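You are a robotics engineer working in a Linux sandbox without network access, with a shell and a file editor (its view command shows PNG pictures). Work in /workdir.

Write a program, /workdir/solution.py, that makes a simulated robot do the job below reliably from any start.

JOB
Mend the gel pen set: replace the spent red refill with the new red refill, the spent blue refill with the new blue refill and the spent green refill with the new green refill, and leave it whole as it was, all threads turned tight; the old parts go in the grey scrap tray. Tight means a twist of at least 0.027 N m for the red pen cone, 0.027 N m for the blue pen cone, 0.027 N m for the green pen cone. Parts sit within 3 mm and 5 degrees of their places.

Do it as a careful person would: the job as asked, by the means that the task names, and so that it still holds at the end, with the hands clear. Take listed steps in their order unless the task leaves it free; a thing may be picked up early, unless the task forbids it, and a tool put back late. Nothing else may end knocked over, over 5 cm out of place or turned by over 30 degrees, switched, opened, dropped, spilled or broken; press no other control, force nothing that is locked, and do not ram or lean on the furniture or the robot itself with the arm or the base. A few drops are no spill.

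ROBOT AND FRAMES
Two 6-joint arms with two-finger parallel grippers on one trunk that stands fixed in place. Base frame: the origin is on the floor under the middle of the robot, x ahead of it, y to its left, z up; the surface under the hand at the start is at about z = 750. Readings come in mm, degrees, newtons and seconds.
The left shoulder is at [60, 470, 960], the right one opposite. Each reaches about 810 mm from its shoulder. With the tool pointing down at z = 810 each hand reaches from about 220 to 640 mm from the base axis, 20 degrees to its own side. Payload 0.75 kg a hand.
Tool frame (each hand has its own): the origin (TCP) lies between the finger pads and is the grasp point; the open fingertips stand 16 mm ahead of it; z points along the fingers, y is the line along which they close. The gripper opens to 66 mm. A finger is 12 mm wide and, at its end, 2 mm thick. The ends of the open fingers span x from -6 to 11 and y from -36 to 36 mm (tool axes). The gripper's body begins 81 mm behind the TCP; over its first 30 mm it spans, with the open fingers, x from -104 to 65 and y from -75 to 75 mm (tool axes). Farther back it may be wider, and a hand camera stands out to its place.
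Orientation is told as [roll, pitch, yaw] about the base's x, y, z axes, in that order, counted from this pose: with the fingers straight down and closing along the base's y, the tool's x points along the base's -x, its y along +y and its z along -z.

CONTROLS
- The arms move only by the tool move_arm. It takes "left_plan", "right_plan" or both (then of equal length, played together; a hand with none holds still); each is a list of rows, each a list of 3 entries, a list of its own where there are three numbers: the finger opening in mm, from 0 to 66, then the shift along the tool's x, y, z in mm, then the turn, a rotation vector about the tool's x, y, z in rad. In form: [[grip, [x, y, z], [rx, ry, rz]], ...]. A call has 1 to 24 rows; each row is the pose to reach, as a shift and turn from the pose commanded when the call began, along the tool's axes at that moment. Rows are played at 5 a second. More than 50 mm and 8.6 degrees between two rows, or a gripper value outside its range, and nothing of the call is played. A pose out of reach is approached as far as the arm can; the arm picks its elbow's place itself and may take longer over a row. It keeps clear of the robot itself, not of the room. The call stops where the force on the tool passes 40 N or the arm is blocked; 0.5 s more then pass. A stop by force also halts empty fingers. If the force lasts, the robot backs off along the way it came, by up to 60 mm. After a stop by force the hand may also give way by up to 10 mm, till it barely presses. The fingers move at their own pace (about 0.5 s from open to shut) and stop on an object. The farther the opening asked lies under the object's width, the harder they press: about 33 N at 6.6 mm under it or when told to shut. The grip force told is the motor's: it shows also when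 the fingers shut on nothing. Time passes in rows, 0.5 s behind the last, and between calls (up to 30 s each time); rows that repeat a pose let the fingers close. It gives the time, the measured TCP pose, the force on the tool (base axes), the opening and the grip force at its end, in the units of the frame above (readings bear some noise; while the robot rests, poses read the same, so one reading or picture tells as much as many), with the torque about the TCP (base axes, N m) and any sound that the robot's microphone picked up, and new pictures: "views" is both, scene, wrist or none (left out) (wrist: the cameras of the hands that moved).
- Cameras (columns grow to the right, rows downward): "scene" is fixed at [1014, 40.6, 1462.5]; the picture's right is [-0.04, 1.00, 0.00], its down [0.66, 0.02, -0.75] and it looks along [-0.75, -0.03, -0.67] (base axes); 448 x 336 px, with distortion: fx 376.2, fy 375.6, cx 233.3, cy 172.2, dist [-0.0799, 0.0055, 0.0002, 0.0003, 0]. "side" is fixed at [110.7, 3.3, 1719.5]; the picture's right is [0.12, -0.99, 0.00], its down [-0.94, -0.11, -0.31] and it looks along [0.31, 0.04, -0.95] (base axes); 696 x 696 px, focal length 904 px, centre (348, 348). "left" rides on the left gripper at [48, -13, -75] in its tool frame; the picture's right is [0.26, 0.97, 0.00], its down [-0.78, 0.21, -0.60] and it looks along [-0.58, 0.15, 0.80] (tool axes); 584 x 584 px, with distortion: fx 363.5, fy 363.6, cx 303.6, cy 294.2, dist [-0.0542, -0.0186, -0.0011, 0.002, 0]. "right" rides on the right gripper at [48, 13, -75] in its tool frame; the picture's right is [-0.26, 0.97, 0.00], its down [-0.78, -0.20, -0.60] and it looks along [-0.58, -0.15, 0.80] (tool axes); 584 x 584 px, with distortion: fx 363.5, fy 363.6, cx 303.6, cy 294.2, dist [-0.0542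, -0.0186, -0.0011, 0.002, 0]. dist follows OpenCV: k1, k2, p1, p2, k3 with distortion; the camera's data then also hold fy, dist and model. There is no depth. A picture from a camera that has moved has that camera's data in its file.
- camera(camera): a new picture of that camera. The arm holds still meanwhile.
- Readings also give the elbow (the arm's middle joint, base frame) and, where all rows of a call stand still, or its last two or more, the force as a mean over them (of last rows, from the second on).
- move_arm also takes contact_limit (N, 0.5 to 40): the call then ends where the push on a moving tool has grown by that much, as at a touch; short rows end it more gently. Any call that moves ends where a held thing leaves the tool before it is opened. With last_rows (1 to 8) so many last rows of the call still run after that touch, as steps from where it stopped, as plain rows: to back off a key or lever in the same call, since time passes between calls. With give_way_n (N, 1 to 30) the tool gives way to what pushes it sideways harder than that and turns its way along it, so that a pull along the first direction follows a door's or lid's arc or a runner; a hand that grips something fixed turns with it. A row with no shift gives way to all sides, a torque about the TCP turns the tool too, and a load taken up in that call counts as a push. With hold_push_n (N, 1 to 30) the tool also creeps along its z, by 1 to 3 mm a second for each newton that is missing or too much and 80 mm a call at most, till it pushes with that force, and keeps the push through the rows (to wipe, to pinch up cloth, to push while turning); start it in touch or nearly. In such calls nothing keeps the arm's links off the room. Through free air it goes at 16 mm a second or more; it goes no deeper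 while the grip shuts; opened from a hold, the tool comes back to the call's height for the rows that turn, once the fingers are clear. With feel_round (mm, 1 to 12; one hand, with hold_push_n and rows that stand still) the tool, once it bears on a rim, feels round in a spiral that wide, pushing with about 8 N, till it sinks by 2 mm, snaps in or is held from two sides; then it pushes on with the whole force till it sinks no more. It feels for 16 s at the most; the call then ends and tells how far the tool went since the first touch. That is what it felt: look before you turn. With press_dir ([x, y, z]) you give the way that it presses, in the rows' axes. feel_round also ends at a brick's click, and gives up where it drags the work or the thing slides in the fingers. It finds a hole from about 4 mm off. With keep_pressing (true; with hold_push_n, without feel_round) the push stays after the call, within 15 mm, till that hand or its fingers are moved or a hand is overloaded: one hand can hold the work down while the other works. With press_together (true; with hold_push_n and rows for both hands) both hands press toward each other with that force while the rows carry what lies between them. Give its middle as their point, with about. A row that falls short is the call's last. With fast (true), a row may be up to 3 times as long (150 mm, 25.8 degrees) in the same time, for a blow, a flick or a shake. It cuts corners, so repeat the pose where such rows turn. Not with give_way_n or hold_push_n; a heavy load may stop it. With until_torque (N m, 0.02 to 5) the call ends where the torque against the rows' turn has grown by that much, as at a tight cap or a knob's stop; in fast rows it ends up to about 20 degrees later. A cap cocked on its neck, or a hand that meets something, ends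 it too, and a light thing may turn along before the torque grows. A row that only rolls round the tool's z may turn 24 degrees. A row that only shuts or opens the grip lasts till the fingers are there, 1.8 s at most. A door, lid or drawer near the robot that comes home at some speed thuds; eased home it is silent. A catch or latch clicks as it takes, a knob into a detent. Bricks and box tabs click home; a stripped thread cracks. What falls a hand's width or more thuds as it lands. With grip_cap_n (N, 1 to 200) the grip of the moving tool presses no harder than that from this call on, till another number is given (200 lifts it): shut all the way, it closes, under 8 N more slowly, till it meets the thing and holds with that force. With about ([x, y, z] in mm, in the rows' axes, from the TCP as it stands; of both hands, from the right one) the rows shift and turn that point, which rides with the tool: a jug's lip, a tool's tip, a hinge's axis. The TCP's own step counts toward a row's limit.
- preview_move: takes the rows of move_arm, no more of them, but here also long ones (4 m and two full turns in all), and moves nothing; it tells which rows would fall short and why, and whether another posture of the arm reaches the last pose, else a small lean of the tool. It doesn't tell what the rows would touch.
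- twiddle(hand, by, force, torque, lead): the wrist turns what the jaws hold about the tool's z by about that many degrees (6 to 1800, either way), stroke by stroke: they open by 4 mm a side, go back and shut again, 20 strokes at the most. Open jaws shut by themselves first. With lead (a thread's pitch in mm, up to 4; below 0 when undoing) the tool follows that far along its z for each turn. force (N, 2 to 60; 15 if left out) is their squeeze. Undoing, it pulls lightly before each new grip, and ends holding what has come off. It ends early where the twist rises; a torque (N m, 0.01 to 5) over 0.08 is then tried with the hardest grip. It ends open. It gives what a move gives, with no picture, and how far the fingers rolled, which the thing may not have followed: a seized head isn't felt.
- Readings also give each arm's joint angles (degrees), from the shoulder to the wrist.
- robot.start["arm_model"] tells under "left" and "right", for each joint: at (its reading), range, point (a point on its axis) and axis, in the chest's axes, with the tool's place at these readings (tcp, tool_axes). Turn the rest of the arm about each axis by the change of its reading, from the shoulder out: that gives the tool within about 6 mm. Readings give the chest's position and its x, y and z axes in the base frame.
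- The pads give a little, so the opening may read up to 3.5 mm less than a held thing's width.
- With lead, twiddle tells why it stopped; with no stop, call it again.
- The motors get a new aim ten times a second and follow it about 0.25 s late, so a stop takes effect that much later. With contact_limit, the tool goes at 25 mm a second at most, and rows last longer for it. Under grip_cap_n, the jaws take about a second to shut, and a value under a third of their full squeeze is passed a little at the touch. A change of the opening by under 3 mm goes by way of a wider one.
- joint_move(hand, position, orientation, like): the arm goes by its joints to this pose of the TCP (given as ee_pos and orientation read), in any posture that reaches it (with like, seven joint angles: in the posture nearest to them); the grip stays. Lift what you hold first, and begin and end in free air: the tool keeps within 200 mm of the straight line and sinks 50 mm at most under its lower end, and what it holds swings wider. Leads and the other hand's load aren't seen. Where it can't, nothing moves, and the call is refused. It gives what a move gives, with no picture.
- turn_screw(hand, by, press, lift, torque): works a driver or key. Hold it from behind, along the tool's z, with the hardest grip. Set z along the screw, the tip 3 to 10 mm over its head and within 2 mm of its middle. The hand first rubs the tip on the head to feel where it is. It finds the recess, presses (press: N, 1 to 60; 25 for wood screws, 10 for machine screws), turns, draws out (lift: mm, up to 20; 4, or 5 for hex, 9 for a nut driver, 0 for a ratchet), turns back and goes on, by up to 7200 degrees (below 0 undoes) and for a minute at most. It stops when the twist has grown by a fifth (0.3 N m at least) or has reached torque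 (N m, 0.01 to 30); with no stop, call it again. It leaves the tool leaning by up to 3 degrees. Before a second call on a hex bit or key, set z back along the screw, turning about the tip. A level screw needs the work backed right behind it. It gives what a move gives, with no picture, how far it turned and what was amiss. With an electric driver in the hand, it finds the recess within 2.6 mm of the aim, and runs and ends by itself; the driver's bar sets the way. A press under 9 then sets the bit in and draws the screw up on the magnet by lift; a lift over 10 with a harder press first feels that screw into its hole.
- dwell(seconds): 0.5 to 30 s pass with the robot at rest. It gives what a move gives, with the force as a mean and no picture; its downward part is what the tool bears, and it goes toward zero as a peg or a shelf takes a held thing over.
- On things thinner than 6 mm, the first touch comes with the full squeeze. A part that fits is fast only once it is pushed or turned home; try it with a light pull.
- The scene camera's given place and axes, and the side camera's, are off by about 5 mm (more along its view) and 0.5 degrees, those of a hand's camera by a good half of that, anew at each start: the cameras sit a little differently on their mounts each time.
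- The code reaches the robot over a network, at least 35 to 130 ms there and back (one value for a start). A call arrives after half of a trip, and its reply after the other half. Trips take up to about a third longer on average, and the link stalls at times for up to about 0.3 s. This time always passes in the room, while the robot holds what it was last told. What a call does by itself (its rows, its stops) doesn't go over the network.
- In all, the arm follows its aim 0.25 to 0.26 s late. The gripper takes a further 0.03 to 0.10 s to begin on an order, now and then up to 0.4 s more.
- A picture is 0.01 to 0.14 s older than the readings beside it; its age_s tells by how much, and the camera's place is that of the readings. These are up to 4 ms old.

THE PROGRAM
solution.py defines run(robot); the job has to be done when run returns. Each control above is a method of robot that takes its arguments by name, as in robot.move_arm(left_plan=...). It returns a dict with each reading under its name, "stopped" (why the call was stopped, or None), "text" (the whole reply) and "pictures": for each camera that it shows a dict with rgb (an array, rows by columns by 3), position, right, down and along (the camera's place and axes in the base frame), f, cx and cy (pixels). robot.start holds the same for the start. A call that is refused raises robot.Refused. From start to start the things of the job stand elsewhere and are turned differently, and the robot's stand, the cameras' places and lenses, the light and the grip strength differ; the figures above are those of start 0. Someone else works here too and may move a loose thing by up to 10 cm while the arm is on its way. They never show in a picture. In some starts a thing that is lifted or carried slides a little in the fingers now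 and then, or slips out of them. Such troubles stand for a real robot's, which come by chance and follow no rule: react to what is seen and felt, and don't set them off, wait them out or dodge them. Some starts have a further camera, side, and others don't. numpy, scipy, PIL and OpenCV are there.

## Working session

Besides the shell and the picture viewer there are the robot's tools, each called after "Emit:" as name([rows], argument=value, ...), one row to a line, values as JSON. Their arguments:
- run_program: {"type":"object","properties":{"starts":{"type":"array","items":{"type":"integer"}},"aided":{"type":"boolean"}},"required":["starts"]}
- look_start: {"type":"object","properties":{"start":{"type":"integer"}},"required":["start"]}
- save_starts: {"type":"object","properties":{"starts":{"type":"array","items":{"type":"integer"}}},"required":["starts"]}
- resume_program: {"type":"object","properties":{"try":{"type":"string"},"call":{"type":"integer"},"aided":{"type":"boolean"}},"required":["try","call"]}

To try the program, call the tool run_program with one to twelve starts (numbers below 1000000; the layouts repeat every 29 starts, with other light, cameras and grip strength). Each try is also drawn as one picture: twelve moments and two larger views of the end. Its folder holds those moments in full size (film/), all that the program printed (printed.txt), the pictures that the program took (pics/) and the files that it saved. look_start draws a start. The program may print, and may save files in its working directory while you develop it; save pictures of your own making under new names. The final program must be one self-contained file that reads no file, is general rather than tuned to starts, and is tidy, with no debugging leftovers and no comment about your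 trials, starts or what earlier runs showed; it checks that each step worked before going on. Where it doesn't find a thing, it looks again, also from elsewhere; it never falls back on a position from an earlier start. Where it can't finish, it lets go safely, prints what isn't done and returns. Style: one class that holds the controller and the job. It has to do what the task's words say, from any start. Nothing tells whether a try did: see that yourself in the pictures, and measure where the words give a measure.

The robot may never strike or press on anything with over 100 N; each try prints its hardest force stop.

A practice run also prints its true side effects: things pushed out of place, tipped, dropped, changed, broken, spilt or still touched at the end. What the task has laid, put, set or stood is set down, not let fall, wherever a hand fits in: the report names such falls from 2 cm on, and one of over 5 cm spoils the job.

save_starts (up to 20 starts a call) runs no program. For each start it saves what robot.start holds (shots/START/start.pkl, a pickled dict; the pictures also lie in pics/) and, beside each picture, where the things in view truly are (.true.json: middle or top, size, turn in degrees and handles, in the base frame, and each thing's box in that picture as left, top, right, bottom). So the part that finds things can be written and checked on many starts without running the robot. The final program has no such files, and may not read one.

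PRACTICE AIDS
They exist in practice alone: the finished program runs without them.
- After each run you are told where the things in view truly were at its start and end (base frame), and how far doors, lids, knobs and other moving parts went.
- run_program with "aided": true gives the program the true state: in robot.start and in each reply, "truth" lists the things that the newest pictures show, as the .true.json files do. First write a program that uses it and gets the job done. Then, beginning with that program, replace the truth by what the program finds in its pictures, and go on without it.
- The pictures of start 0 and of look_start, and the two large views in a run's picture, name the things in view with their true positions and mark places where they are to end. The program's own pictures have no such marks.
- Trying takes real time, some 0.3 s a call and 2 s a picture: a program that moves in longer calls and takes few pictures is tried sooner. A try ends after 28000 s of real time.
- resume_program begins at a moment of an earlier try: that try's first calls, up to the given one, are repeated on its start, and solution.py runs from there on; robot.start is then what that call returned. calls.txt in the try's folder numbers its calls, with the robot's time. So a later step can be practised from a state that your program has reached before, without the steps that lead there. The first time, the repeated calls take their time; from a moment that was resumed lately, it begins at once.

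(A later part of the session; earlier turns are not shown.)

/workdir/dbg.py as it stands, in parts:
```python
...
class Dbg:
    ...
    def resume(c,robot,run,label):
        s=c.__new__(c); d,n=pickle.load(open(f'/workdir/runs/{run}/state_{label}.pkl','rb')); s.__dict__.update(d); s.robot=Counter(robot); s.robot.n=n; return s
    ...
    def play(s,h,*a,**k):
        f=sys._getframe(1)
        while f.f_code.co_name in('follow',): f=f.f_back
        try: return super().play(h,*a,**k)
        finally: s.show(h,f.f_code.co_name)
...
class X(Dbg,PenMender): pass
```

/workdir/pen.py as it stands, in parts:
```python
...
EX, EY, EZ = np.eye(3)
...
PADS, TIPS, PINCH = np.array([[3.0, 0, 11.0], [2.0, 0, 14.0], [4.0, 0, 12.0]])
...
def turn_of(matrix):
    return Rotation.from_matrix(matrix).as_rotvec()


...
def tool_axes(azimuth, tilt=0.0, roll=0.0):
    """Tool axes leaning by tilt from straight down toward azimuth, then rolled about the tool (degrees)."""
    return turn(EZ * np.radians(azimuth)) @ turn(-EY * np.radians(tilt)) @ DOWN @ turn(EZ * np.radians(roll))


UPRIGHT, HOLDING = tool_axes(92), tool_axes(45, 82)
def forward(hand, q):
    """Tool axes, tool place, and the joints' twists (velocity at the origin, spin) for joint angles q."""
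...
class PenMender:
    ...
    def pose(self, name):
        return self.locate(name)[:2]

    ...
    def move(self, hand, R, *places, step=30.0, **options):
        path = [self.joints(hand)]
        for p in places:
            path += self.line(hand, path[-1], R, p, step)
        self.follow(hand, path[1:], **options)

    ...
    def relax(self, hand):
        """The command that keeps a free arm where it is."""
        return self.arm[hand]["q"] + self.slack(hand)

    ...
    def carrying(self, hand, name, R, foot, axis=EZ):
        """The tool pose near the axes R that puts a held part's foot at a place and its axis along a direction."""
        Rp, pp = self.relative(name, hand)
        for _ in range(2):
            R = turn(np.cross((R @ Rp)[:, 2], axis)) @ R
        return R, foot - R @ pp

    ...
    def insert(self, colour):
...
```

```bash
cd /workdir && grep MARK runs/037_start178/log.txt | sed -n 22,24p; cat > solution.py <<'E'
import sys; sys.path.insert(0,'/workdir')
from dbg import *
def run(robot):
    s=X.resume(robot,'037_start178','23_recover')
    b='red barrel'
    R,p=s.carrying('right',b,HOLDING,s.work)
    print('tilt',np.degrees(np.arccos(-R[2,2])),p, 'joints', np.degrees(s.arm['right']['q']))
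    s.move('right',R,p+3*EZ,step=8)
    for d in (0,2,4,6):
        s.move('right',R,p-d*EZ,step=6,learn=False)
        print(d,[k for k in s.reply if not k.startswith(('left','right'))])
        print([l for l in s.reply['text'].split('\n') if not l.startswith(('left','right','chest','t:'))][:6])
    print(s.reply['text'][:1500])
    s.play('right',[s.relax('right')]*2)
    print(s.reply['text'][:300])
    R,p=s.pose('right')
    s.move('right',R,p+30*EZ)
    R0,p0,_=forward('right',s.arm['right']['aim'])
    for x,y in ((330,70),(345,70),(330,50),(360,70)):
      for az in (40,45,50,55):
        out=[]
        for tilt in (80,82,84,86,88,90,94):
            R=tool_axes(az,tilt); p=np.array([x,y,838.])-R@PADS
            r=s.robot.preview_move(right_plan=[[0.0,(R0.T@(p-p0)).tolist(),turn_of(R0.T@R).tolist()]])
            out.append('short' if 'short' in r['text'] and 'no row' not in r['text'].lower() else 'ok')
            last=r['text']
            if (x,y,az)==(330,70,45) and tilt in (80,94): print(last[:400])
        print(x,y,az,out)
E
```

```text
MARK 22_cone_on call 273
MARK 23_recover call 282
MARK 24_to_work call 328
```

Emit:
resume_program(try="037_start178", call=282)

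```text
start 178: the program ran to its end; ended at 349 s after 119 calls; force stops 0; side effects: gel red is still touched; picture: runs/038_start178/film.png
truly, at the start (base frame, mm): red pen barrel middle [460.0, 150.0, 827.0], turned -90.0 degrees; new red refill middle [400.0, 250.0, 823.0], turned -90.0 degrees; blue pen barrel middle [460.0, 80.0, 827.0], turned -90.0 degrees; new blue refill middle [400.0, 350.0, 823.0], turned -90.0 degrees; green pen barrel middle [460.0, 10.0, 827.0], turned -90.0 degrees; new green refill middle [400.0, 300.0, 823.0], turned -90.0 degrees; red pen cone middle [460.0, 150.0, 890.0], turned -90.0 degrees; red pen cap middle [460.0, 149.0, 897.0], turned -90.0 degrees; blue pen cone middle [460.0, 80.0, 890.0], turned -90.0 degrees; blue pen cap middle [460.0, 78.0, 897.0], turned -90.0 degrees; green pen cone middle [460.0, 10.0, 890.0], turned -90.0 degrees; green pen cap middle [460.0, 9.0, 897.0], turned -90.0 degrees; spent red refill middle [460.0, 150.0, 839.0], turned -90.0 degrees; spent blue refill middle [460.0, 80.0, 839.0], turned -90.0 degrees; spent green refill middle [460.0, 10.0, 839.0], turned -90.0 degrees; grey scrap tray top [390.0, -155.0, 763.0], turned -90.0 degrees
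truly, at the end (base frame, mm): red pen barrel middle [327.0, 70.0, 854.0], turned -62.0 degrees; new red refill middle [328.0, 70.0, 866.0], turned -110.0 degrees; blue pen barrel middle [460.0, 80.0, 827.0], turned -90.0 degrees; new blue refill middle [400.0, 350.0, 823.0], turned -90.0 degrees; green pen barrel middle [460.0, 10.0, 827.0], turned -90.0 degrees; new green refill middle [400.0, 300.0, 823.0], turned -90.0 degrees; red pen cone middle [257.0, 99.0, 768.0], turned 96.0 degrees; red pen cap middle [285.0, 222.0, 777.0], turned -81.0 degrees; blue pen cone middle [460.0, 80.0, 890.0], turned -90.0 degrees; blue pen cap middle [460.0, 79.0, 897.0], turned -90.0 degrees; green pen cone middle [460.0, 10.0, 890.0], turned -90.0 degrees; green pen cap middle [460.0, 9.0, 897.0], turned -90.0 degrees; spent red refill middle [392.0, -146.0, 766.0], turned -89.0 degrees; spent blue refill middle [460.0, 80.0, 839.0], turned -90.0 degrees; spent green refill middle [460.0, 10.0, 839.0], turned -90.0 degrees; grey scrap tray top [390.0, -155.0, 763.0], turned -90.0 degrees
 -150.39   56.51  162.77]
0 ['stopped', 'text', 't', 'chest position', 'chest axes', 'pictures']
[]
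2 ['stopped', 'text', 't', 'chest position', 'chest axes', 'pictures']
[]
4 ['stopped', 'text', 't', 'chest position', 'chest axes', 'pictures']
[]
6 ['stopped', 'text', 't', 'chest position', 'chest axes', 'pictures']
[]
t: 337.8
left_ee_pos: [260.8, 147.7, 1037.1]
left_orientation: [0.8, 0.5, -7.6]
left_force: [-2.9, 5.3, -2.6]
left_ft_torque: [-0.09, -0.13, 0.0]
left_width: 21.9
left_grip_force: 0.0
left_joint angles: [58.1, 4.7, 0.0, 88.6, -0.1, 87.7, 50.4]
left_elbow: [102.2, 399.7, 1254.1]
right_ee_pos: [307.5, 73.9, 836.6]
right_orientation: [-31.4, -83.7, 80.6]
right_force: [-2.4, -4.9, 5.0]
right_ft_torque: [-0.14, 0.11, 0.01]
right_width: 9.5
right_grip_force: 27.9
right_joint angles: [73.4, 48.0, 0.0, 102.5, -151.1, 58.0, 162.8]
right_elbow: [133.9, -217.7, 1119.6]
right joints allow a turn about the tool's z of: [10.0, 0.0]
chest position: [0.0, 0.2, 960.1]
chest axes: [[1.0, 0.0, 0.0], [0.0, 1.0, 0.0], [0.0, 0.0, 1.0]]
t: 338.8
left_ee_pos: [260.8, 147.6, 1037.2]
left_orientation: [0.8, 0.5, -7.6]
left_force: [-2.8, 5.3, -2.0]
left_ft_torque: [-0.12, -0.16, 0.0]
left_width: 21.9
left_grip_force: 0.1
left_joint angles: [58.1, 4.7, 0.0, 88.6, -0.1, 87.7, 50.4]
left_elbow: [102.2, 399.7, 1254.1]
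right_ee_pos: [307.0,
330 70 40 ['ok', 'ok', 'ok', 'ok', 'ok', 'short', 'short']
every row is in reach
right hand would fall short: row 1 (row 1: the arm would meet the robot's body; short by 11.0 mm and 3.0 degrees; no clear posture reaches the last pose from here; it does with the tool turned by [-7.0, 8.0, -11.0] degrees about the base axes)
330 70 45 ['ok', 'ok', 'ok', 'ok', 'ok', 'short', 'short']
330 70 50 ['ok', 'ok', 'ok', 'ok', 'ok', 'ok', 'short']
330 70 55 ['ok', 'ok', 'ok', 'ok', 'ok', 'ok', 'ok']
345 70 40 ['ok', 'ok', 'ok', 'ok', 'ok', 'ok', 'short']
345 70 45 ['ok', 'ok', 'ok', 'ok', 'ok', 'ok', 'short']
345 70 50 ['ok', 'ok', 'ok', 'ok', 'ok', 'ok', 'ok']
345 70 55 ['ok', 'ok', 'ok', 'ok', 'ok', 'ok', 'ok']
330 50 40 ['ok', 'ok', 'ok', 'ok', 'ok', 'short', 'short']
330 50 45 ['ok', 'ok', 'ok', 'ok', 'ok', 'short', 'short']
330 50 50 ['ok', 'ok', 'ok', 'ok', 'ok', 'ok', 'short']
330 50 55 ['ok', 'ok', 'ok', 'ok', 'ok', 'ok', 'ok']
360 70 40 ['ok', 'ok', 'ok', 'ok', 'ok', 'ok', 'short']
360 70 45 ['ok', 'ok', 'ok', 'ok', 'ok', 'ok', 'ok']
360 70 50 ['ok', 'ok', 'ok', 'ok', 'ok', 'ok', 'ok']
360 70 55 ['ok', 'ok', 'ok', 'ok', 'ok', 'ok', 'ok']
```

```bash
cd /workdir; head -3 runs/038_start178/printed.txt | cut -c1-200; cat > lagstat.py <<'E'
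import re,glob,sys,numpy as np
np.set_printoptions(precision=2,suppress=True,linewidth=200)
for d in sorted(glob.glob(f'runs/{sys.argv[1]}_*')):
    rows=[];step=''
    for l in open(d+'/log.txt'):
        if l.startswith('=='): step=l.split()[1]
        m=re.match(r'\s*(\d+) (\w+?) *([lr]) t.*lag \[([^]]*)\] F \[([^]]*)\].* B (\S+)',l)
        if m: rows.append((int(m[1]),m[2],m[3],step,np.array(m[4].split(),float),np.linalg.norm(np.array(m[5].split(),float)),float(m[6])))
    big=sorted([r for r in rows if r[5]<14],key=lambda r:-np.abs(r[4][:3]).max())[:2]
    hard=sorted(rows,key=lambda r:-r[5])[:1]
    print(d[-3:],*['%d %s %s %s %s F%.0f B%.0f |'%(r[0],r[1],r[2],r[3],r[4][:5],r[5],r[6]) for r in big+hard])
E
python3 lagstat.py 037; python3 lagstat.py 035
```

```text
tilt 84.75944831627542 [324.53  64.29 843.22] joints [  73.34   47.44  102.46 -150.39   56.51  162.77]
0 ['stopped', 'text', 't', 'chest position', 'chest axes', 'pictures']
[]
172 924 move r scrap [ 0.2  1.8 -3.1 -1.7  2.2] F4 B-3 | 925 swing r scrap [ 0.8  2.8 -1.8 -1.   1.7] F7 B0 | 1127 move l cap_on [-0.2 -0.9 -0.1  0.2  0.3] F15 B-0 |
173 1104 swing r let_go [ 0.5  2.9 -1.8 -2.3  2.8] F7 B0 | 1093 move r put_back [-0.6  2.7  1.7 -0.1 -0.9] F6 B6 | 162 move r to_work [ 0.  -1.6  0.7 -0.1  0.3] F17 B-6 |
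174 819 swing r scrap [ 0.8  2.9 -3.3 -1.1  2.6] F4 B-4 | 828 swing r scrap [ 1.   3.3 -2.6 -1.1  2.3] F7 B0 | 981 move l cap_on [-0.2 -1.1  0.3 -0.  -0.2] F14 B-0 |
175 829 swing l recover [ -0.1   8.1 -16.4   0.2   7.7] F9 B-1 | 657 swing l recover [  0.1   8.3 -16.3   0.1   7.8] F8 B1 | 1283 swing l recover [ 0.1 -0.2  0.8 -0.1 -0.8] F18 B-3 |
176 826 swing r scrap [ 0.1  3.1 -3.3 -0.7  2.5] F4 B-4 | 835 swing r scrap [ 0.8  3.3 -2.7 -1.4  2.5] F8 B1 | 332 move r put_back [-0.3 -0.6  0.4  0.8 -0.5] F18 B-7 |
177 862 swing r scrap [ 0.9  2.7 -2.5 -1.5  2.2] F4 B-4 | 871 swing r scrap [ 0.8  2.5 -1.6 -1.3  1.9] F6 B1 | 1063 sink l cap_on [-0.   1.6  0.7 -0.  -0.1] F17 B14 |
178 2023 move r let_go [ -0.   38.4 -48.   -0.4  -9.9] F6 B4 | 2025 move r let_go [ -0.   38.3 -47.8  -0.6 -10.3] F4 B2 | 246 move l cone_on [-0.5  2.9  0.7 -0.3 -0.3] F33 B28 |
179 882 swing r scrap [ 0.9  2.8 -2.2 -1.   2.1] F4 B-2 | 1148 move r put_back [-0.   2.8  1.5  0.4 -0.6] F12 B6 | 157 move r to_work [ 0.2 -1.6  0.4  0.4 -0.1] F15 B-7 |
180 836 swing r scrap [ 0.4  2.7 -2.9 -0.9  2.2] F6 B-6 | 845 swing r scrap [ 0.5  2.8 -1.9 -1.   1.9] F8 B-0 | 608 roll l tighten [-0.   0.7  1.3 -0.  -0.6] F16 B14 |
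181 888 swing r scrap [ 0.1  3.6 -3.  -0.8  2.8] F8 B-0 | 1130 swing r let_go [ 0.6  3.6 -2.4 -2.5  3.5] F6 B0 | 338 move r put_back [ 0.3  0.9  0.8 -0.2  0.3] F15 B5 |
182 1188 move r put_back [-0.1  3.7  0.7  0.  -0.5] F13 B8 | 1187 move r put_back [ 0.1  3.5  0.6  0.1 -0.7] F12 B5 | 438 move l park [-0.   1.2  0.1  0.2  0. ] F16 B15 |
183 973 move r to_work [ 0.2  2.8  0.8  1.1 -1.3] F9 B7 | 1045 swing r let_go [ 1.   2.8 -1.5 -2.   2.2] F8 B0 | 48 move l park [ 0.2  1.2  0.5  0.4 -0.5] F16 B13 |
160 922 swing r scrap [ -0.2  14.2 -28.4   0.1  15.5] F7 B2 | 524 swing r scrap [  0.1  11.  -23.   -0.   12.9] F9 B3 | 928 move r scrap [  0.1   5.8 -13.9  -0.2   8.8] F21 B2 |
161 145 swing r scrap [ -0.1   7.8 -17.9   0.2   8.9] F4 B-3 | 1235 move r put_back [-0.3  2.3  1.   0.9 -0.8] F10 B7 | 361 move l cap_on [ 0.3 -1.1  0.4 -0.3 -0.4] F15 B0 |
162 165 swing r scrap [ -0.1  10.1 -20.   -0.    9.8] F11 B-0 | 825 swing l recover [ -0.    8.7 -19.9   0.2   9.9] F8 B-2 | 811 fingers l recover [-0.3  1.1 -1.7  0.6  1. ] F18 B-4 |
163 868 swing r scrap [-0.2  4.1 -2.9 -0.1  2.4] F8 B-2 | 872 swing r scrap [-0.2  3.9 -2.8 -0.3  2.2] F3 B-1 | 625 roll l tighten [-0.   0.9  1.1 -0.3 -0.3] F16 B15 |
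164 874 swing r scrap [-0.1  3.7 -2.6  0.4  2.4] F8 B-1 | 1105 move r put_back [ 0.1  3.2  1.4  0.4 -0.8] F7 B5 | 348 move r put_back [-0.2 -0.6  0.3  1.1 -0.4] F16 B-6 |
165 149 swing r scrap [ -0.2   8.2 -19.    0.2   9.3] F4 B-4 | 1192 move r put_back [-0.4  2.9  1.2 -0.1 -0.8] F9 B7 | 360 move l cap_on [-0.2  2.2  1.1  0.3  0.4] F20 B20 |
166 847 swing r scrap [ -0.3  14.  -25.    0.4  13.1] F8 B3 | 149 swing r scrap [  0.1   7.5 -17.9  -0.    9.1] F14 B-0 | 339 move r put_back [-0.   1.   0.3 -0.4  0. ] F15 B4 |
167 863 move r scrap [ 0.2  1.1 -2.8 -1.8  2.2] F6 B-4 | 1041 move r put_back [-0.1  2.8 -0.3  1.1 -1.2] F8 B3 | 51 move l park [-0.2  1.   0.3  0.  -0.4] F18 B13 |
168 1097 move r put_back [-0.5  3.   1.3 -0.3 -0.5] F12 B9 | 1096 move r put_back [-0.6  2.7  1.7 -0.7 -0.3] F5 B5 | 51 move l park [ 0.1  1.2  0.4  0.  -0.6] F18 B15 |
169 1246 swing r let_go [ 1.2  2.5 -2.  -3.   3.3] F8 B0 | 1035 move r to_work [-0.   2.3  1.7  0.9 -1.6] F10 B8 | 807 move l park [ 0.4  1.2  0.5  0.1 -1.1] F18 B16 |
170 843 swing r scrap [-0.3  3.4 -2.3 -0.4  2.1] F6 B-1 | 845 swing r scrap [ 0.8  3.2 -2.2 -1.6  1.9] F6 B-1 | 849 swing r scrap [ -1.   13.3 -25.1   0.6  13. ] F18 B3 |
171 1176 swing r let_go [-0.4  2.6 -1.2 -1.4  1.8] F8 B-0 | 1145 move r put_back [-0.9  2.5  0.1  0.1 -0.7] F10 B3 | 180 swing r scrap [ -0.4   9.4 -21.9  -0.2  11.2] F21 B2 |
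```

```bash
cd /workdir && ls && wc -l pen.py && sed -n 1,470p pen.py
```

```text
__pycache__
agree.py
captest.py
capv.py
capyaw.py
core.py
crop.py
dbg.py
dev.py
ed.py
errs.py
events.py
find.py
fing.py
fr.py
full.py
geo.py
held.pkl
heldtest.py
job.py
kin.py
lagstat.py
last.sh
lg.sh
m.png
m2.png
m_scene.png
m_side.png
mont.py
o_l.png
o_r.png
old
ov.py
peck.sh
pen.py
pen_033.py
pen_034.py
pen_035.py
pen_037.py
pics
plot.py
prof.py
q.py
rect.py
reg.py
reg2.py
runs
seektest.py
shots
solution.py
start0
stats.py
step.sh
t.py
tab.py
tinttest.py
traytest.py
u.py
vis.py
why.sh
yaws.py
yawseq.py
1367 pen.py
import cv2
import numpy as np
from scipy.spatial import ConvexHull
from scipy.spatial.transform import Rotation

COLOURS = ("red", "blue", "green")
VIVID = {"red": 0.35, "green": 0.21, "blue": 0.3}
HANDS = ("left", "right")
EX, EY, EZ = np.eye(3)
DOWN = np.diag([-1.0, 1.0, -1.0])
SHOULDER = {"left": np.array([60.0, 470.0, 960.0]), "right": np.array([60.0, -470.0, 960.0])}
UPPER_ARM, FOREARM, WRIST = np.array([59.55, 0.0, 300.0]), 300.0, 199.7
LAG_UP = np.radians([0.18, 0.55, 0.42, 0.12, 0.2, 0.25])
LAG_DOWN = np.radians([-0.12, -1.0, -0.3, -0.15, -0.2, -0.15])
DRIFT = np.radians([0.1, 0.1, 0.12, 0.3, 0.3, 0.3])
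READING_SIGN = {"left": np.array([-1, 1, 1, -1, 1, -1]), "right": np.ones(6)}
FINGER = ConvexHull([[x, y, z] for z, xs, ys in ((16.5, (-1.5, 9), (0, 2.5)), (1.8, (-6.3, 12.5), (1.2, 9.5)), (-14, (-12, 15), (2.6, 17)),
                                               (-62, (-22, 20), (7, 40))) for x in xs for y in ys]).equations

BOARD, STAND, RING = 759.0, 804.0, 12.8
HOLE = {"red": 70.0, "blue": 0.0, "green": -70.0}
LENGTH = {"barrel": 121.0, "cap": 37.0, "cone": 19.4, "refill": 128.0, "spent": 128.0}
WIDTH = {"barrel": (5.5, 11.5), "cap": (10.0, 13.0), "cone": (7.0, 9.9), "refill": (2.0, 5.5), "spent": (0.9, 5.0)}
SEAT = {"cap": 111.0, "cone": 113.0, "refill": 8.0, "spent": 8.0}
CLIP = np.array([0, -8.5, -0.6])
THREAD, LEAD = 722.0, 1.5 / 360
TIGHT, FRICTION = 0.027, 0.018
FLOOR = np.mgrid[-76:77:2, -32:33:2, :1].reshape(3, -1).T
CELL = 2.0
GRID = np.stack(np.meshgrid(np.arange(200, 580, CELL), np.arange(-480, 480, CELL), indexing="ij"), -1)
# For the search: blur, heights over the board that show the colour, and heights that do not.
PROFILE = {"pen": (4.0, (45, 45, 94, 104, 114, 130, 152), (70, 178)), "refill": (2.0, (46, 58, 70, 82, 94, 108), (25, 135)),
           "cap": (2.5, (32, 36), (20, 50)), "cone": (2.0, (3, 9, 15), (-12, 30))}

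SIDE = {"left": 1, "right": -1}
PADS, TIPS, PINCH = np.array([[3.0, 0, 11.0], [2.0, 0, 14.0], [4.0, 0, 12.0]])
TRAVEL, CLEAR = 950.0, 920.0
WORK, PARKING = (330, 70), {"cap": (285, 225), "cone": (285, 175)}
TWIST_GRIP = 22


def turn(vector):
    return Rotation.from_rotvec(vector).as_matrix()


def turn_of(matrix):
    return Rotation.from_matrix(matrix).as_rotvec()


def unit(v):
    return v / np.linalg.norm(v)


def skew(v):
    return np.array([[0, -v[2], v[1]], [v[2], 0, -v[0]], [-v[1], v[0], 0.0]])


def tool_axes(azimuth, tilt=0.0, roll=0.0):
    """Tool axes leaning by tilt from straight down toward azimuth, then rolled about the tool (degrees)."""
    return turn(EZ * np.radians(azimuth)) @ turn(-EY * np.radians(tilt)) @ DOWN @ turn(EZ * np.radians(roll))


UPRIGHT, HOLDING = tool_axes(92), tool_axes(45, 82)


def forward(hand, q):
    """Tool axes, tool place, and the joints' twists (velocity at the origin, spin) for joint angles q."""
    R, p, twists = np.eye(3), SHOULDER[hand], []
    for angle, axis, link in zip(q, (EZ, EY, EY, EZ, EY, EZ), (0 * EZ, UPPER_ARM, FOREARM * EZ, 0 * EZ, 0 * EZ, WRIST * EZ)):
        w = R @ axis
        twists.append(np.r_[skew(p) @ w, w])
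        k = skew(axis)
        R = R @ (np.eye(3) + np.sin(angle) * k + (1 - np.cos(angle)) * k @ k)
        p = p + R @ link
    return R, p, np.array(twists).T


def inverse(hand, R, p, near):
    """Joint angles nearest to near for a tool pose; the arm is stretched toward a pose that is too far."""
    w = p - R[:, 2] * WRIST - SHOULDER[hand]
    upper, offset = np.linalg.norm(UPPER_ARM), np.arctan2(UPPER_ARM[0], UPPER_ARM[2])
    bend = np.arccos(np.clip((w @ w - upper ** 2 - FOREARM ** 2) / (2 * upper * FOREARM), -1, 1))
    lean = np.arctan2(np.hypot(w[0], w[1]), w[2]) - np.arctan2(FOREARM * np.sin(bend), upper + FOREARM * np.cos(bend))
    arm = [np.arctan2(w[1], w[0]), lean - offset, bend + offset]
    M = (turn(EZ * arm[0]) @ turn(EY * (lean + bend))).T @ R
    options = []
    for s in (1, -1):
        q = np.r_[arm, np.arctan2(s * M[1, 2], s * M[0, 2]), s * np.arccos(np.clip(M[2, 2], -1, 1)), np.arctan2(s * M[2, 1], -s * M[2, 0])]
        options.append(near + (q - near + np.pi) % (2 * np.pi) - np.pi)
    return min(options, key=lambda q: np.abs(q - near).sum())


def posture(hand, R, p):
    """Joint angles for a tool pose with the wrist bent the usual way."""
    q = inverse(hand, R, p, np.zeros(6))
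    q = q if q[4] > 0 else q * [1, 1, 1, 1, -1, 1] + [0, 0, 0, np.pi, 0, np.pi]
    return (q + np.pi) % (2 * np.pi) - np.pi


def azimuth_of(v):
    return np.degrees(np.arctan2(v[1], v[0]))


def tint(rgb, colour):
    """How purely pixels show a colour. The orange of wood does not count as red; a bluish green counts as green."""
    r, g, b = np.moveaxis(rgb, -1, 0)
    if colour == "red":
        excess = r - np.maximum(b, 2 * g - b)
    elif colour == "green":
        excess = g - np.maximum(r, 0.45 * r + 0.55 * b)
    else:
        excess = b - np.maximum(r, g)
    return np.maximum(excess, 0) / (rgb.max(-1) + 8.0)


def warmth(rgb):
    return (rgb[..., 0] - rgb[..., 2]) / (rgb[..., 0] + rgb[..., 2] + 10)


def pixels(view, X):
    z = np.maximum(X[:, 2], 1e-3)
    x, y = X[:, 0] / z, X[:, 1] / z
    k1, k2, p1, p2, k3 = view["dist"]
    r2 = np.minimum(x * x + y * y, 2.0)
    k = 1 + k1 * r2 + k2 * r2 ** 2 + k3 * r2 ** 3
    return np.c_[x * k + 2 * p1 * x * y + p2 * (r2 + 2 * x * x), y * k + p1 * (r2 + 2 * y * y) + 2 * p2 * x * y] * view["f"] + view["c"]


def rays(view, u):
    K = np.array([[view["f"][0], 0, view["c"][0]], [0, view["f"][1], view["c"][1]], [0, 0, 1]])
    n = cv2.undistortPointsIter(np.array(u, float).reshape(-1, 1, 2), K, view["dist"], None, None, (3, 30, 1e-7)).reshape(-1, 2)
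    return np.c_[n, np.ones(len(n))]


def sample(image, u):
    return cv2.remap(image, u[..., 0].astype(np.float32), u[..., 1].astype(np.float32), cv2.INTER_LINEAR, borderMode=cv2.BORDER_REPLICATE)


def sides(eye, z0, r0, z1, r1, n):
    """Outline samples (point, tangent, outward) on both sides of a cone frustum about z, as seen from eye."""
    slope = (r1 - r0) / (z1 - z0)
    c = (r0 + slope * (eye[2] - z0)) / max(np.hypot(eye[0], eye[1]), 1e-6)
    if abs(c) > 0.9:
        return np.zeros((0, 9))
    k, rows = (np.arange(n) + 0.5) / n, []
    for a in np.arctan2(eye[1], eye[0]) + np.arccos(c) * np.array([1, -1]):
        e = np.array([np.cos(a), np.sin(a), 0])
        rows.append(np.c_[np.outer(r0 + (r1 - r0) * k, e) + np.outer(z0 + (z1 - z0) * k, EZ), np.tile(e * slope + EZ, (n, 1)), np.tile(e, (n, 1))])
    return np.vstack(rows)


def rim(eye, z, r, out, n, free=False):
    """Outline samples on the circle that ends a coloured stretch; out is +1 at its top, -1 at its foot, 0 for a flat ring."""
    half, k = np.arccos(min(r / max(np.hypot(eye[0], eye[1]), 1e-6), 1.0)), np.linspace(-1, 1, n)
    if out == 0:
        a = k * np.pi * (1 - 1 / n)
    elif free and (eye[2] - z) * out > 0:
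        a = np.pi + k * (np.pi - half) * 0.8
    else:
        a = k * half * 0.7
    a = a + np.arctan2(eye[1], eye[0])
    e = np.c_[np.cos(a), np.sin(a), 0 * a]
    return np.c_[e * r + z * EZ, -e[:, 1], e[:, 0], 0 * a, e if out == 0 else np.tile(out * EZ, (n, 1))]


def finger_outline(opening):
    rows = []
    for side in (1, -1):
        mirror, base = np.array([1.0, side, 1.0]), EY * opening / 2
        for a, b, out, n in (([6.8, 0, 15.9], [1.0, 0, 15.9], -EY, 8), ([-1.9, 0.3, 13.0], [-11.4, 2.85, -14.0], -EY, 14),
                             ([9.3, 3.75, 13.7], [11.7, 8.8, 1.8], EX + 0.3 * EZ, 12)):
            a, b = (a + base) * mirror, (b + base) * mirror
            rows.append(np.c_[np.linspace(a, b, n), np.tile(unit(b - a), (n, 1)), np.tile(out * mirror, (n, 1))])
    return np.vstack(rows)


def clip_outline(eye, with_end):
    rows = sides(eye - CLIP, 6, 0.75, 24, 0.75, 5) + np.r_[CLIP, np.zeros(6)]
    return np.vstack([rows] + [np.r_[CLIP, EX, -EZ]] * 8 * with_end)


def find_edges(view, u, normal, colour, vivid, reach):
    """Offsets along the normals (pixels) of the nearest edges that lead out of a colour (None: out of black)."""
    span = int(np.ceil(reach.max()))
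    s = np.arange(-span - 3, span + 8.01, 0.5)
    line, along = u[:, None] + s[None, :, None] * normal[:, None], np.c_[-normal[:, 1], normal[:, 0]][:, None]
    rgb = sum(sample(view["rgb"], line + k * along) for k in (-1, 0, 1)) / 3
    level = -np.log(rgb.max(-1) + 15) / 2 if colour is None else tint(rgb, colour)
    step = level[:, 4:-18] - level[:, 8:-14]
    if colour:
        step = step * (level[:, 2:-20] > vivid)
    away = np.abs(s[6:-16]) / reach[:, None]
    step = step * (away <= 1)
    k, i = (step * (1 - 0.4 * away)).argmax(1), np.arange(len(u))
    strong = step[i, k] > 0.12
    if colour:
        beyond = level[i[:, None], k[:, None] + np.arange(9, 19)] - level[i, k + 22][:, None]
        sheen = np.cumprod(beyond > 0.13, 1).sum(1) * (rgb[i, k + 9].max(1) > 1.1 * rgb[i, k + 2].max(1))
        k = k + np.where(sheen > 0, np.minimum(sheen + 2, 10), 0)
    window = rgb[i[:, None], k[:, None] + np.arange(13)]
    inside, outside = window[:, :2].mean(1), window[:, -2:].mean(1)
    if colour is None:
        window, telling = window - inside[:, None], outside - inside
    else:
        inside = inside / np.linalg.norm(inside, axis=1)[:, None].clip(1e-6)
        telling = outside - inside * (inside * outside).sum(1)[:, None]
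    contrast = (telling ** 2).sum(1)
    share = np.clip((window * telling[:, None]).sum(2) / contrast[:, None].clip(1e-6), 0, 1)
    offset = s[k + 6] + 3 - 0.5 * (share[:, 1:-1].sum(1) + 0.5 * (share[:, 0] + share[:, -1]))
    if colour:
        offset = np.where(sheen > 0, s[k + 6] + 0.25, offset)
    return offset, strong & ((contrast > 12 ** 2) | (colour is not None and sheen > 0))


def blur(image, mm):
    return cv2.GaussianBlur(image, (0, 0), mm / CELL)


def shifted(image, offset):
    return cv2.warpAffine(image, np.float32([[1, 0, -offset[1] / CELL], [0, 1, -offset[0] / CELL]]), image.shape[::-1])


def peak(score):
    at = np.unravel_index(score.argmax(), score.shape)
    return score[at], GRID[at]


def require(condition, trouble):
    if not condition:
        raise RuntimeError(trouble)


class PenMender:
    """The right hand holds the barrel and draws the spent refill; the left hand works on the barrel's top."""

    def __init__(self, robot):
        self.robot = robot
        self.standing, self.shaken, self.sounds = None, False, ""
        self.work, self.grey = None, None
        self.wound, self.fast, self.lost, self.spots = dict.fromkeys(COLOURS, THREAD), set(), set(), {}
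        self.nodes, self.cov = {}, np.zeros((0, 0))
        self.arm = {}
        for h in HANDS:
            self.arm[h] = dict(q=np.zeros(6), grip=66.0, up=LAG_UP.copy(), down=LAG_DOWN.copy(), drag=[])
            self.add(h, None, None, None, np.radians([1.2, 0.5, 0.6, 3.0, 1.2, 3.0]))
        self.read(robot.start)
        for h in HANDS:
            self.arm[h]["aim"] = self.arm[h]["q"].copy()
            for axis, value in zip(np.eye(3), self.pose(h)[1]):
                self.assume(h, 0 * EZ, axis, value, 4.0)
        for name, picture in robot.start["pictures"].items():
            U, _, Vt = np.linalg.svd(np.array([picture["right"], picture["down"], picture["along"]], float).T)
            R, p = U @ Vt, np.array(picture["position"], float)
            if name in HANDS:
                Rh, ph = self.pose(name)
                self.add(name + " camera", name, Rh.T @ R, Rh.T @ (p - ph), self.spread(3.0, 0.3))
            else:
                self.add(name + " camera", None, R, p, self.spread(6.0, 0.5))

    # estimate
    @staticmethod
    def spread(mm, degrees):
        return np.r_[np.broadcast_to(mm, 3), np.radians(np.broadcast_to(degrees, 3))]

    def add(self, name, parent, R, p, sigma):
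        if name not in self.nodes:
            n = len(self.cov)
            self.nodes[name] = dict(at=slice(n, n + 6), dq=np.zeros(6))
            self.cov = np.pad(self.cov, (0, 6))
        node = self.nodes[name]
        node.update(parent=parent, R=R, p=p)
        self.cov[node["at"], :] = self.cov[:, node["at"]] = 0
        self.loosen(name, sigma)

    def loosen(self, name, sigma):
        at = self.nodes[name]["at"]
        self.cov[at, at] += np.diag(np.square(sigma))

    def attach(self, name, parent, sigma):
        R, p = self.relative(name, parent)
        self.add(name, parent, R, p, sigma)

    def locate(self, name):
        """Axes, place and state-to-twist matrix of a node. Its errors are shifts and turns along its own axes."""
        if name is None:
            return np.eye(3), np.zeros(3), np.zeros((6, len(self.cov)))
        node = self.nodes[name]
        R, p, J = self.locate(node["parent"])
        if name in HANDS:
            R, p, J[:, node["at"]] = forward(name, self.arm[name]["q"] + node["dq"])
        else:
            R, p = R @ node["R"], p + R @ node["p"]
            J[:, node["at"]] = np.block([[R, skew(p) @ R], [0 * R, R]])
        return R, p, J

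    def pose(self, name):
        return self.locate(name)[:2]

    def point(self, name, z):
        R, p = self.pose(name)
        return p + R[:, 2] * z

    def relative(self, name, frame):
        (R, p), (Rf, pf) = self.pose(name), self.pose(frame)
        return Rf.T @ R, Rf.T @ (p - pf)

    def snapshot(self):
        return {name: dict(node) for name, node in self.nodes.items()}, self.cov.copy()

    def restore(self, snapshot):
        self.nodes, self.cov = {name: dict(node) for name, node in snapshot[0].items()}, snapshot[1].copy()

    def shift_state(self, prior, x):
        for name, old in prior.items():
            node, d = self.nodes[name], x[old["at"]]
            if name in HANDS:
                node["dq"] = old["dq"] + d
            else:
                node["R"], node["p"] = old["R"] @ turn(d[3:]), old["p"] + old["R"] @ d[:3]

    def assume(self, name, local, direction, value, sigma, frame=None):
        """Take in that a point of a node lies at value along a direction; the direction may ride with another node."""
        R, p, J = self.locate(name)
        at = p + R @ local
        row = np.r_[direction, np.cross(at, direction)] @ (J - self.locate(frame)[2])
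        gain = self.cov @ row / (row @ self.cov @ row + sigma ** 2)
        self.shift_state(self.snapshot()[0], gain * (value - direction @ at))
        self.cov = self.cov - np.outer(gain, row @ self.cov)

    def sighted(self, view, name, points, places):
        """Take in that a view shows points of a node where it would show these places."""
        R, p = self.pose(view["camera"])
        for local, ray in zip(points, (places - p) @ R):
            for side in (EX, EY):
                R, p = self.pose(view["camera"])
                normal = R @ unit(np.cross(ray, side))
                self.assume(name, local, normal, normal @ p, 2.5, view["camera"])

    def may_have_slid(self, name, mm, degrees):
        """Allow for a held part's sliding and pivoting between the pads."""
        node = self.nodes[name]
        ways = np.array([np.r_[EX * mm, 0 * EX], np.r_[EZ * mm, 0 * EX], np.r_[np.cross(EY, node["p"] - 10 * EZ), EY] * np.radians(degrees)])
        ways = np.c_[ways[:, :3] @ node["R"], ways[:, 3:] @ node["R"]]
        self.cov[node["at"], node["at"]] += ways.T @ ways

    def outline(self, name, eye):
        """(colour, least tint, samples) of the outline of a node, in its own frame, for a camera at eye."""
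        if name in HANDS:
            return [(None, 0.0, finger_outline(self.arm[name]["width"]))]
        if name == "stand":
            return [(c, VIVID[c], rim(eye - y * EY, 0, RING, 0, 28) + np.r_[y * EY, np.zeros(6)]) for c, y in HOLE.items()]
        (colour, kind), parent, pale = name.split(), self.parent(name), []
        if kind == "barrel":
            rows = [sides(eye, 80.6, 5.37, 110.7, 5.37, 10), rim(eye, 80.6, 5.37, -1, 7), rim(eye, 110.7, 5.37, 1, 7)]
            if parent != "stand":
                rows += [sides(eye, 1, 4.6, 7, 4.6, 4), rim(eye, 0, 4.6, -1, 7)]
        elif kind == "refill" and parent == colour + " barrel":
            rows = [sides(eye, 22, 2.45, 66, 2.45, 10), sides(eye, 113.5, 1.7, 117, 1.7, 3), rim(eye, 19.2, 2.45, -1, 7)]
        elif kind == "refill":
            low = 40 if parent is None else 19.2
            rows = [sides(eye, low + 2, 2.45, 110, 2.45, 20), sides(eye, 113, 1.7, 117, 1.7, 2), rim(eye, 117.5, 1.7, 1, 3), rim(eye, low, 2.45, -1, 7)]
        elif kind == "spent":
            rows = [sides(eye, 113, 1.7, 117, 1.7, 3), rim(eye, 117.5, 1.7, 1, 3)]
        elif kind == "cap":
            rows = [sides(eye, 31, 5.7, 36, 5.7, 4), rim(eye, 31, 5.7, -1, 7), rim(eye, 37, 5.2, 1, 9, True)]
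            if parent != colour + " barrel" and unit(eye[:2]) @ unit(CLIP[:2]) > 0.7:
                R, p = self.pose(name)
                covered = self.overlaps(p + R @ eye, (p + R @ CLIP)[None], colour + " barrel", 132)[0]
                pale = [(colour, 0.5 * VIVID[colour], clip_outline(eye, not covered))]
        elif kind == "cone":
            rows = [sides(eye, 0.5, 4.8, 7, 4.8, 5), sides(eye, 9, 4.45, 18.5, 1.9, 7), rim(eye, 0, 4.8, -1, 13, parent in HANDS), rim(eye, 19.4, 1.65, 1, 5, True)]
        return [(colour, VIVID[colour], np.vstack(rows))] + pale

    def hidden(self, eye, points):
        """Which points lie behind a finger as seen from eye."""
        behind = np.zeros(len(points), bool)
        for hand in HANDS:
            R, p = self.pose(hand)
            for side in (1, -1):
                axes = R * [1, side, 1]
                start = FINGER[:, :3] @ ((eye - p) @ axes - EY * self.arm[hand]["width"] / 2) + FINGER[:, 3] - 0.3
                rate = (points - eye) @ axes @ FINGER[:, :3].T + 1e-9
                behind |= np.where(rate < 0, -start / rate, 0).max(1) < np.where(rate > 0, -start / rate, 1).min(1).clip(max=1)
        return behind

    def overlaps(self, eye, points, barrel, top):
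        """Which points lie, as seen from eye, in front of or behind a barrel between the foot of its rubber and a height."""
        ways = (points - eye) / np.linalg.norm(points - eye, axis=1)[:, None]
        return np.min([np.linalg.norm(np.cross(ways, self.point(barrel, z) - eye), axis=1) for z in np.arange(top, 80, -5.8)], 0) < 7

    def measure(self, view, name, limit):
        """Compare one node's outline with a picture: state rows, offsets in pixels, which were found, normals, pixels."""
        (Rc, pc, Jc), (R, p, J) = self.locate(view["camera"]), self.locate(name)
        out = [(np.zeros((0, len(self.cov))), np.zeros(0), np.zeros(0, bool), np.zeros((0, 2)), np.zeros((0, 2)))]
        for colour, vivid, samples in self.outline(name, R.T @ (pc - p)):
            world = samples[:, :3] @ R.T + p
            X, M = (world - pc) @ Rc, R.T @ Rc
            u = pixels(view, X)
            keep = (X[:, 2] > 20) & (np.abs(X[:, :2]).max(1) < 1.1 * X[:, 2]) & (u > 4).all(1) & (u < np.array(view["rgb"].shape[1::-1]) - 5).all(1)
            if colour:
                keep &= ~self.hidden(pc, world)
            if name.endswith("refill") and self.parent(name) in HANDS:
                keep &= ~self.overlaps(pc, world, colour + " barrel", 110)
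            if not keep.any():
                continue
            world, X, u, samples = world[keep], X[keep], u[keep], samples[keep]
            along, outward = (pixels(view, X + 0.05 * samples[:, k:k + 3] @ M) - u for k in (3, 6))
            normal = np.c_[along[:, 1], -along[:, 0]]
            normal *= (np.sign((normal * outward).sum(1)) / np.linalg.norm(normal, axis=1).clip(1e-9))[:, None]
            g = np.stack([((pixels(view, X + 0.01 * e) - u) * normal).sum(1) * 100 for e in Rc], 1)
            rows = np.c_[g, np.cross(world, g)] @ (J - Jc)
            reach = np.minimum(3 * np.sqrt(((rows @ self.cov) * rows).sum(1).clip(0)) + 3, limit)
            offset, found = find_edges(view, u, normal, colour, vivid, reach)
            if name.endswith("barrel") and self.parent(name) in HANDS:
                ring = self.project(view, self.hole(colour) + rim(EX, 0, RING, 0, 120)[:, :3])
                found &= np.linalg.norm((u + offset[:, None] * normal)[:, None] - ring, axis=2).min(1) > 2.5
            out.append((rows, offset, found, normal, u))
        return [np.concatenate(part) for part in zip(*out)]

    def fit(self, sights):
        """Refine the estimate from (view, names) pairs; tell for each view and name how many outline samples agree.

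        Each outline may also seem a little swollen and shifted in its picture."""
        prior, n = self.snapshot()[0], len(self.cov)
        pairs = [(view, name) for view, names in sights for name in names]
        cov = np.diag(np.r_[np.zeros(n), np.tile([0.5, 0.25, 0.25], len(pairs)) ** 2])
        cov[:n, :n], x = self.cov, np.zeros(len(cov))
        for limit in (30, 20, 12, 7, 4, 3, 3):
            seen, blocks = [self.measure(view, name, limit) for view, name in pairs], []
            for k, (rows, offset, found, normal, _) in enumerate(seen):
                blocks.append(np.c_[rows, np.zeros((len(rows), 3 * len(pairs))), offset + rows @ x[:n]])
                blocks[k][:, n + 3 * k:n + 3 * k + 3] = np.c_[np.ones(len(rows)), normal]
                blocks[k] = blocks[k][found]
            rows, offsets = np.vstack(blocks)[:, :-1], np.vstack(blocks)[:, -1]
            used = np.abs(rows).sum(0) > 0
            rows = rows[:, used]
            for scale in np.array([1, 0.5, 0.3, 0.25]) * limit:
                weight = 1 / (1 + ((offsets - rows @ x[used]) / scale) ** 2) ** 2 / max(0.7, limit / 6) ** 2
                information = (rows.T * weight) @ rows
                gain = cov[:, used] @ np.linalg.inv(np.eye(used.sum()) + information @ cov[np.ix_(used, used)])
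                x = gain @ (rows.T @ (weight * offsets))
            self.shift_state(prior, x)
        cov = (cov - gain @ information @ cov[used])[:n, :n]
        self.cov = (cov + cov.T) / 2
        self.seen = [(view, name, m, x[n + 3 * k]) for k, ((view, name), m) in enumerate(zip(pairs, seen))]
        agree = {}
        for (_, name), block in zip(pairs, blocks):
            agree[name] = agree.get(name, 0) + int((np.abs(block[:, -1] - block[:, :-1] @ x) < 1.0).sum())
        return agree

    def view(self, camera, reply=None):
        picture = (reply or self.read(self.robot.camera(camera=camera)))["pictures"][camera]
        return dict(camera=camera + " camera", rgb=np.asarray(picture["rgb"], np.float32), dist=np.array(picture.get("dist", [0] * 5), float),
                    f=np.array([picture["f"], picture.get("fy", picture["f"])]), c=np.array([picture["cx"], picture["cy"]]))

    # search
    def project(self, view, points):
        R, p = self.pose(view["camera"])
        return pixels(view, (points.reshape(-1, 3) - p) @ R).reshape(*points.shape[:-1], 2)

    def overhead(self, view, image, z, outside=0.0):
        """An image from a view, laid onto the level z over the bench."""
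        u = self.project(view, np.dstack([GRID, np.full(GRID.shape[:2], z)])).astype(np.float32)
        return cv2.remap(image.astype(np.float32), u, None, cv2.INTER_LINEAR, borderValue=outside)

    def upright_score(self, view, image, kind):
        """For each place on the bench, how well an upright thing there would explain an image of its colour."""
        radius, showing, blank = PROFILE[kind]
        levels = [self.overhead(view, image, BOARD + z) for z in showing + blank]
        levels = np.maximum([blur(level, radius) - blur(level, 4 * radius) for level in levels], 0) + 0.002
```

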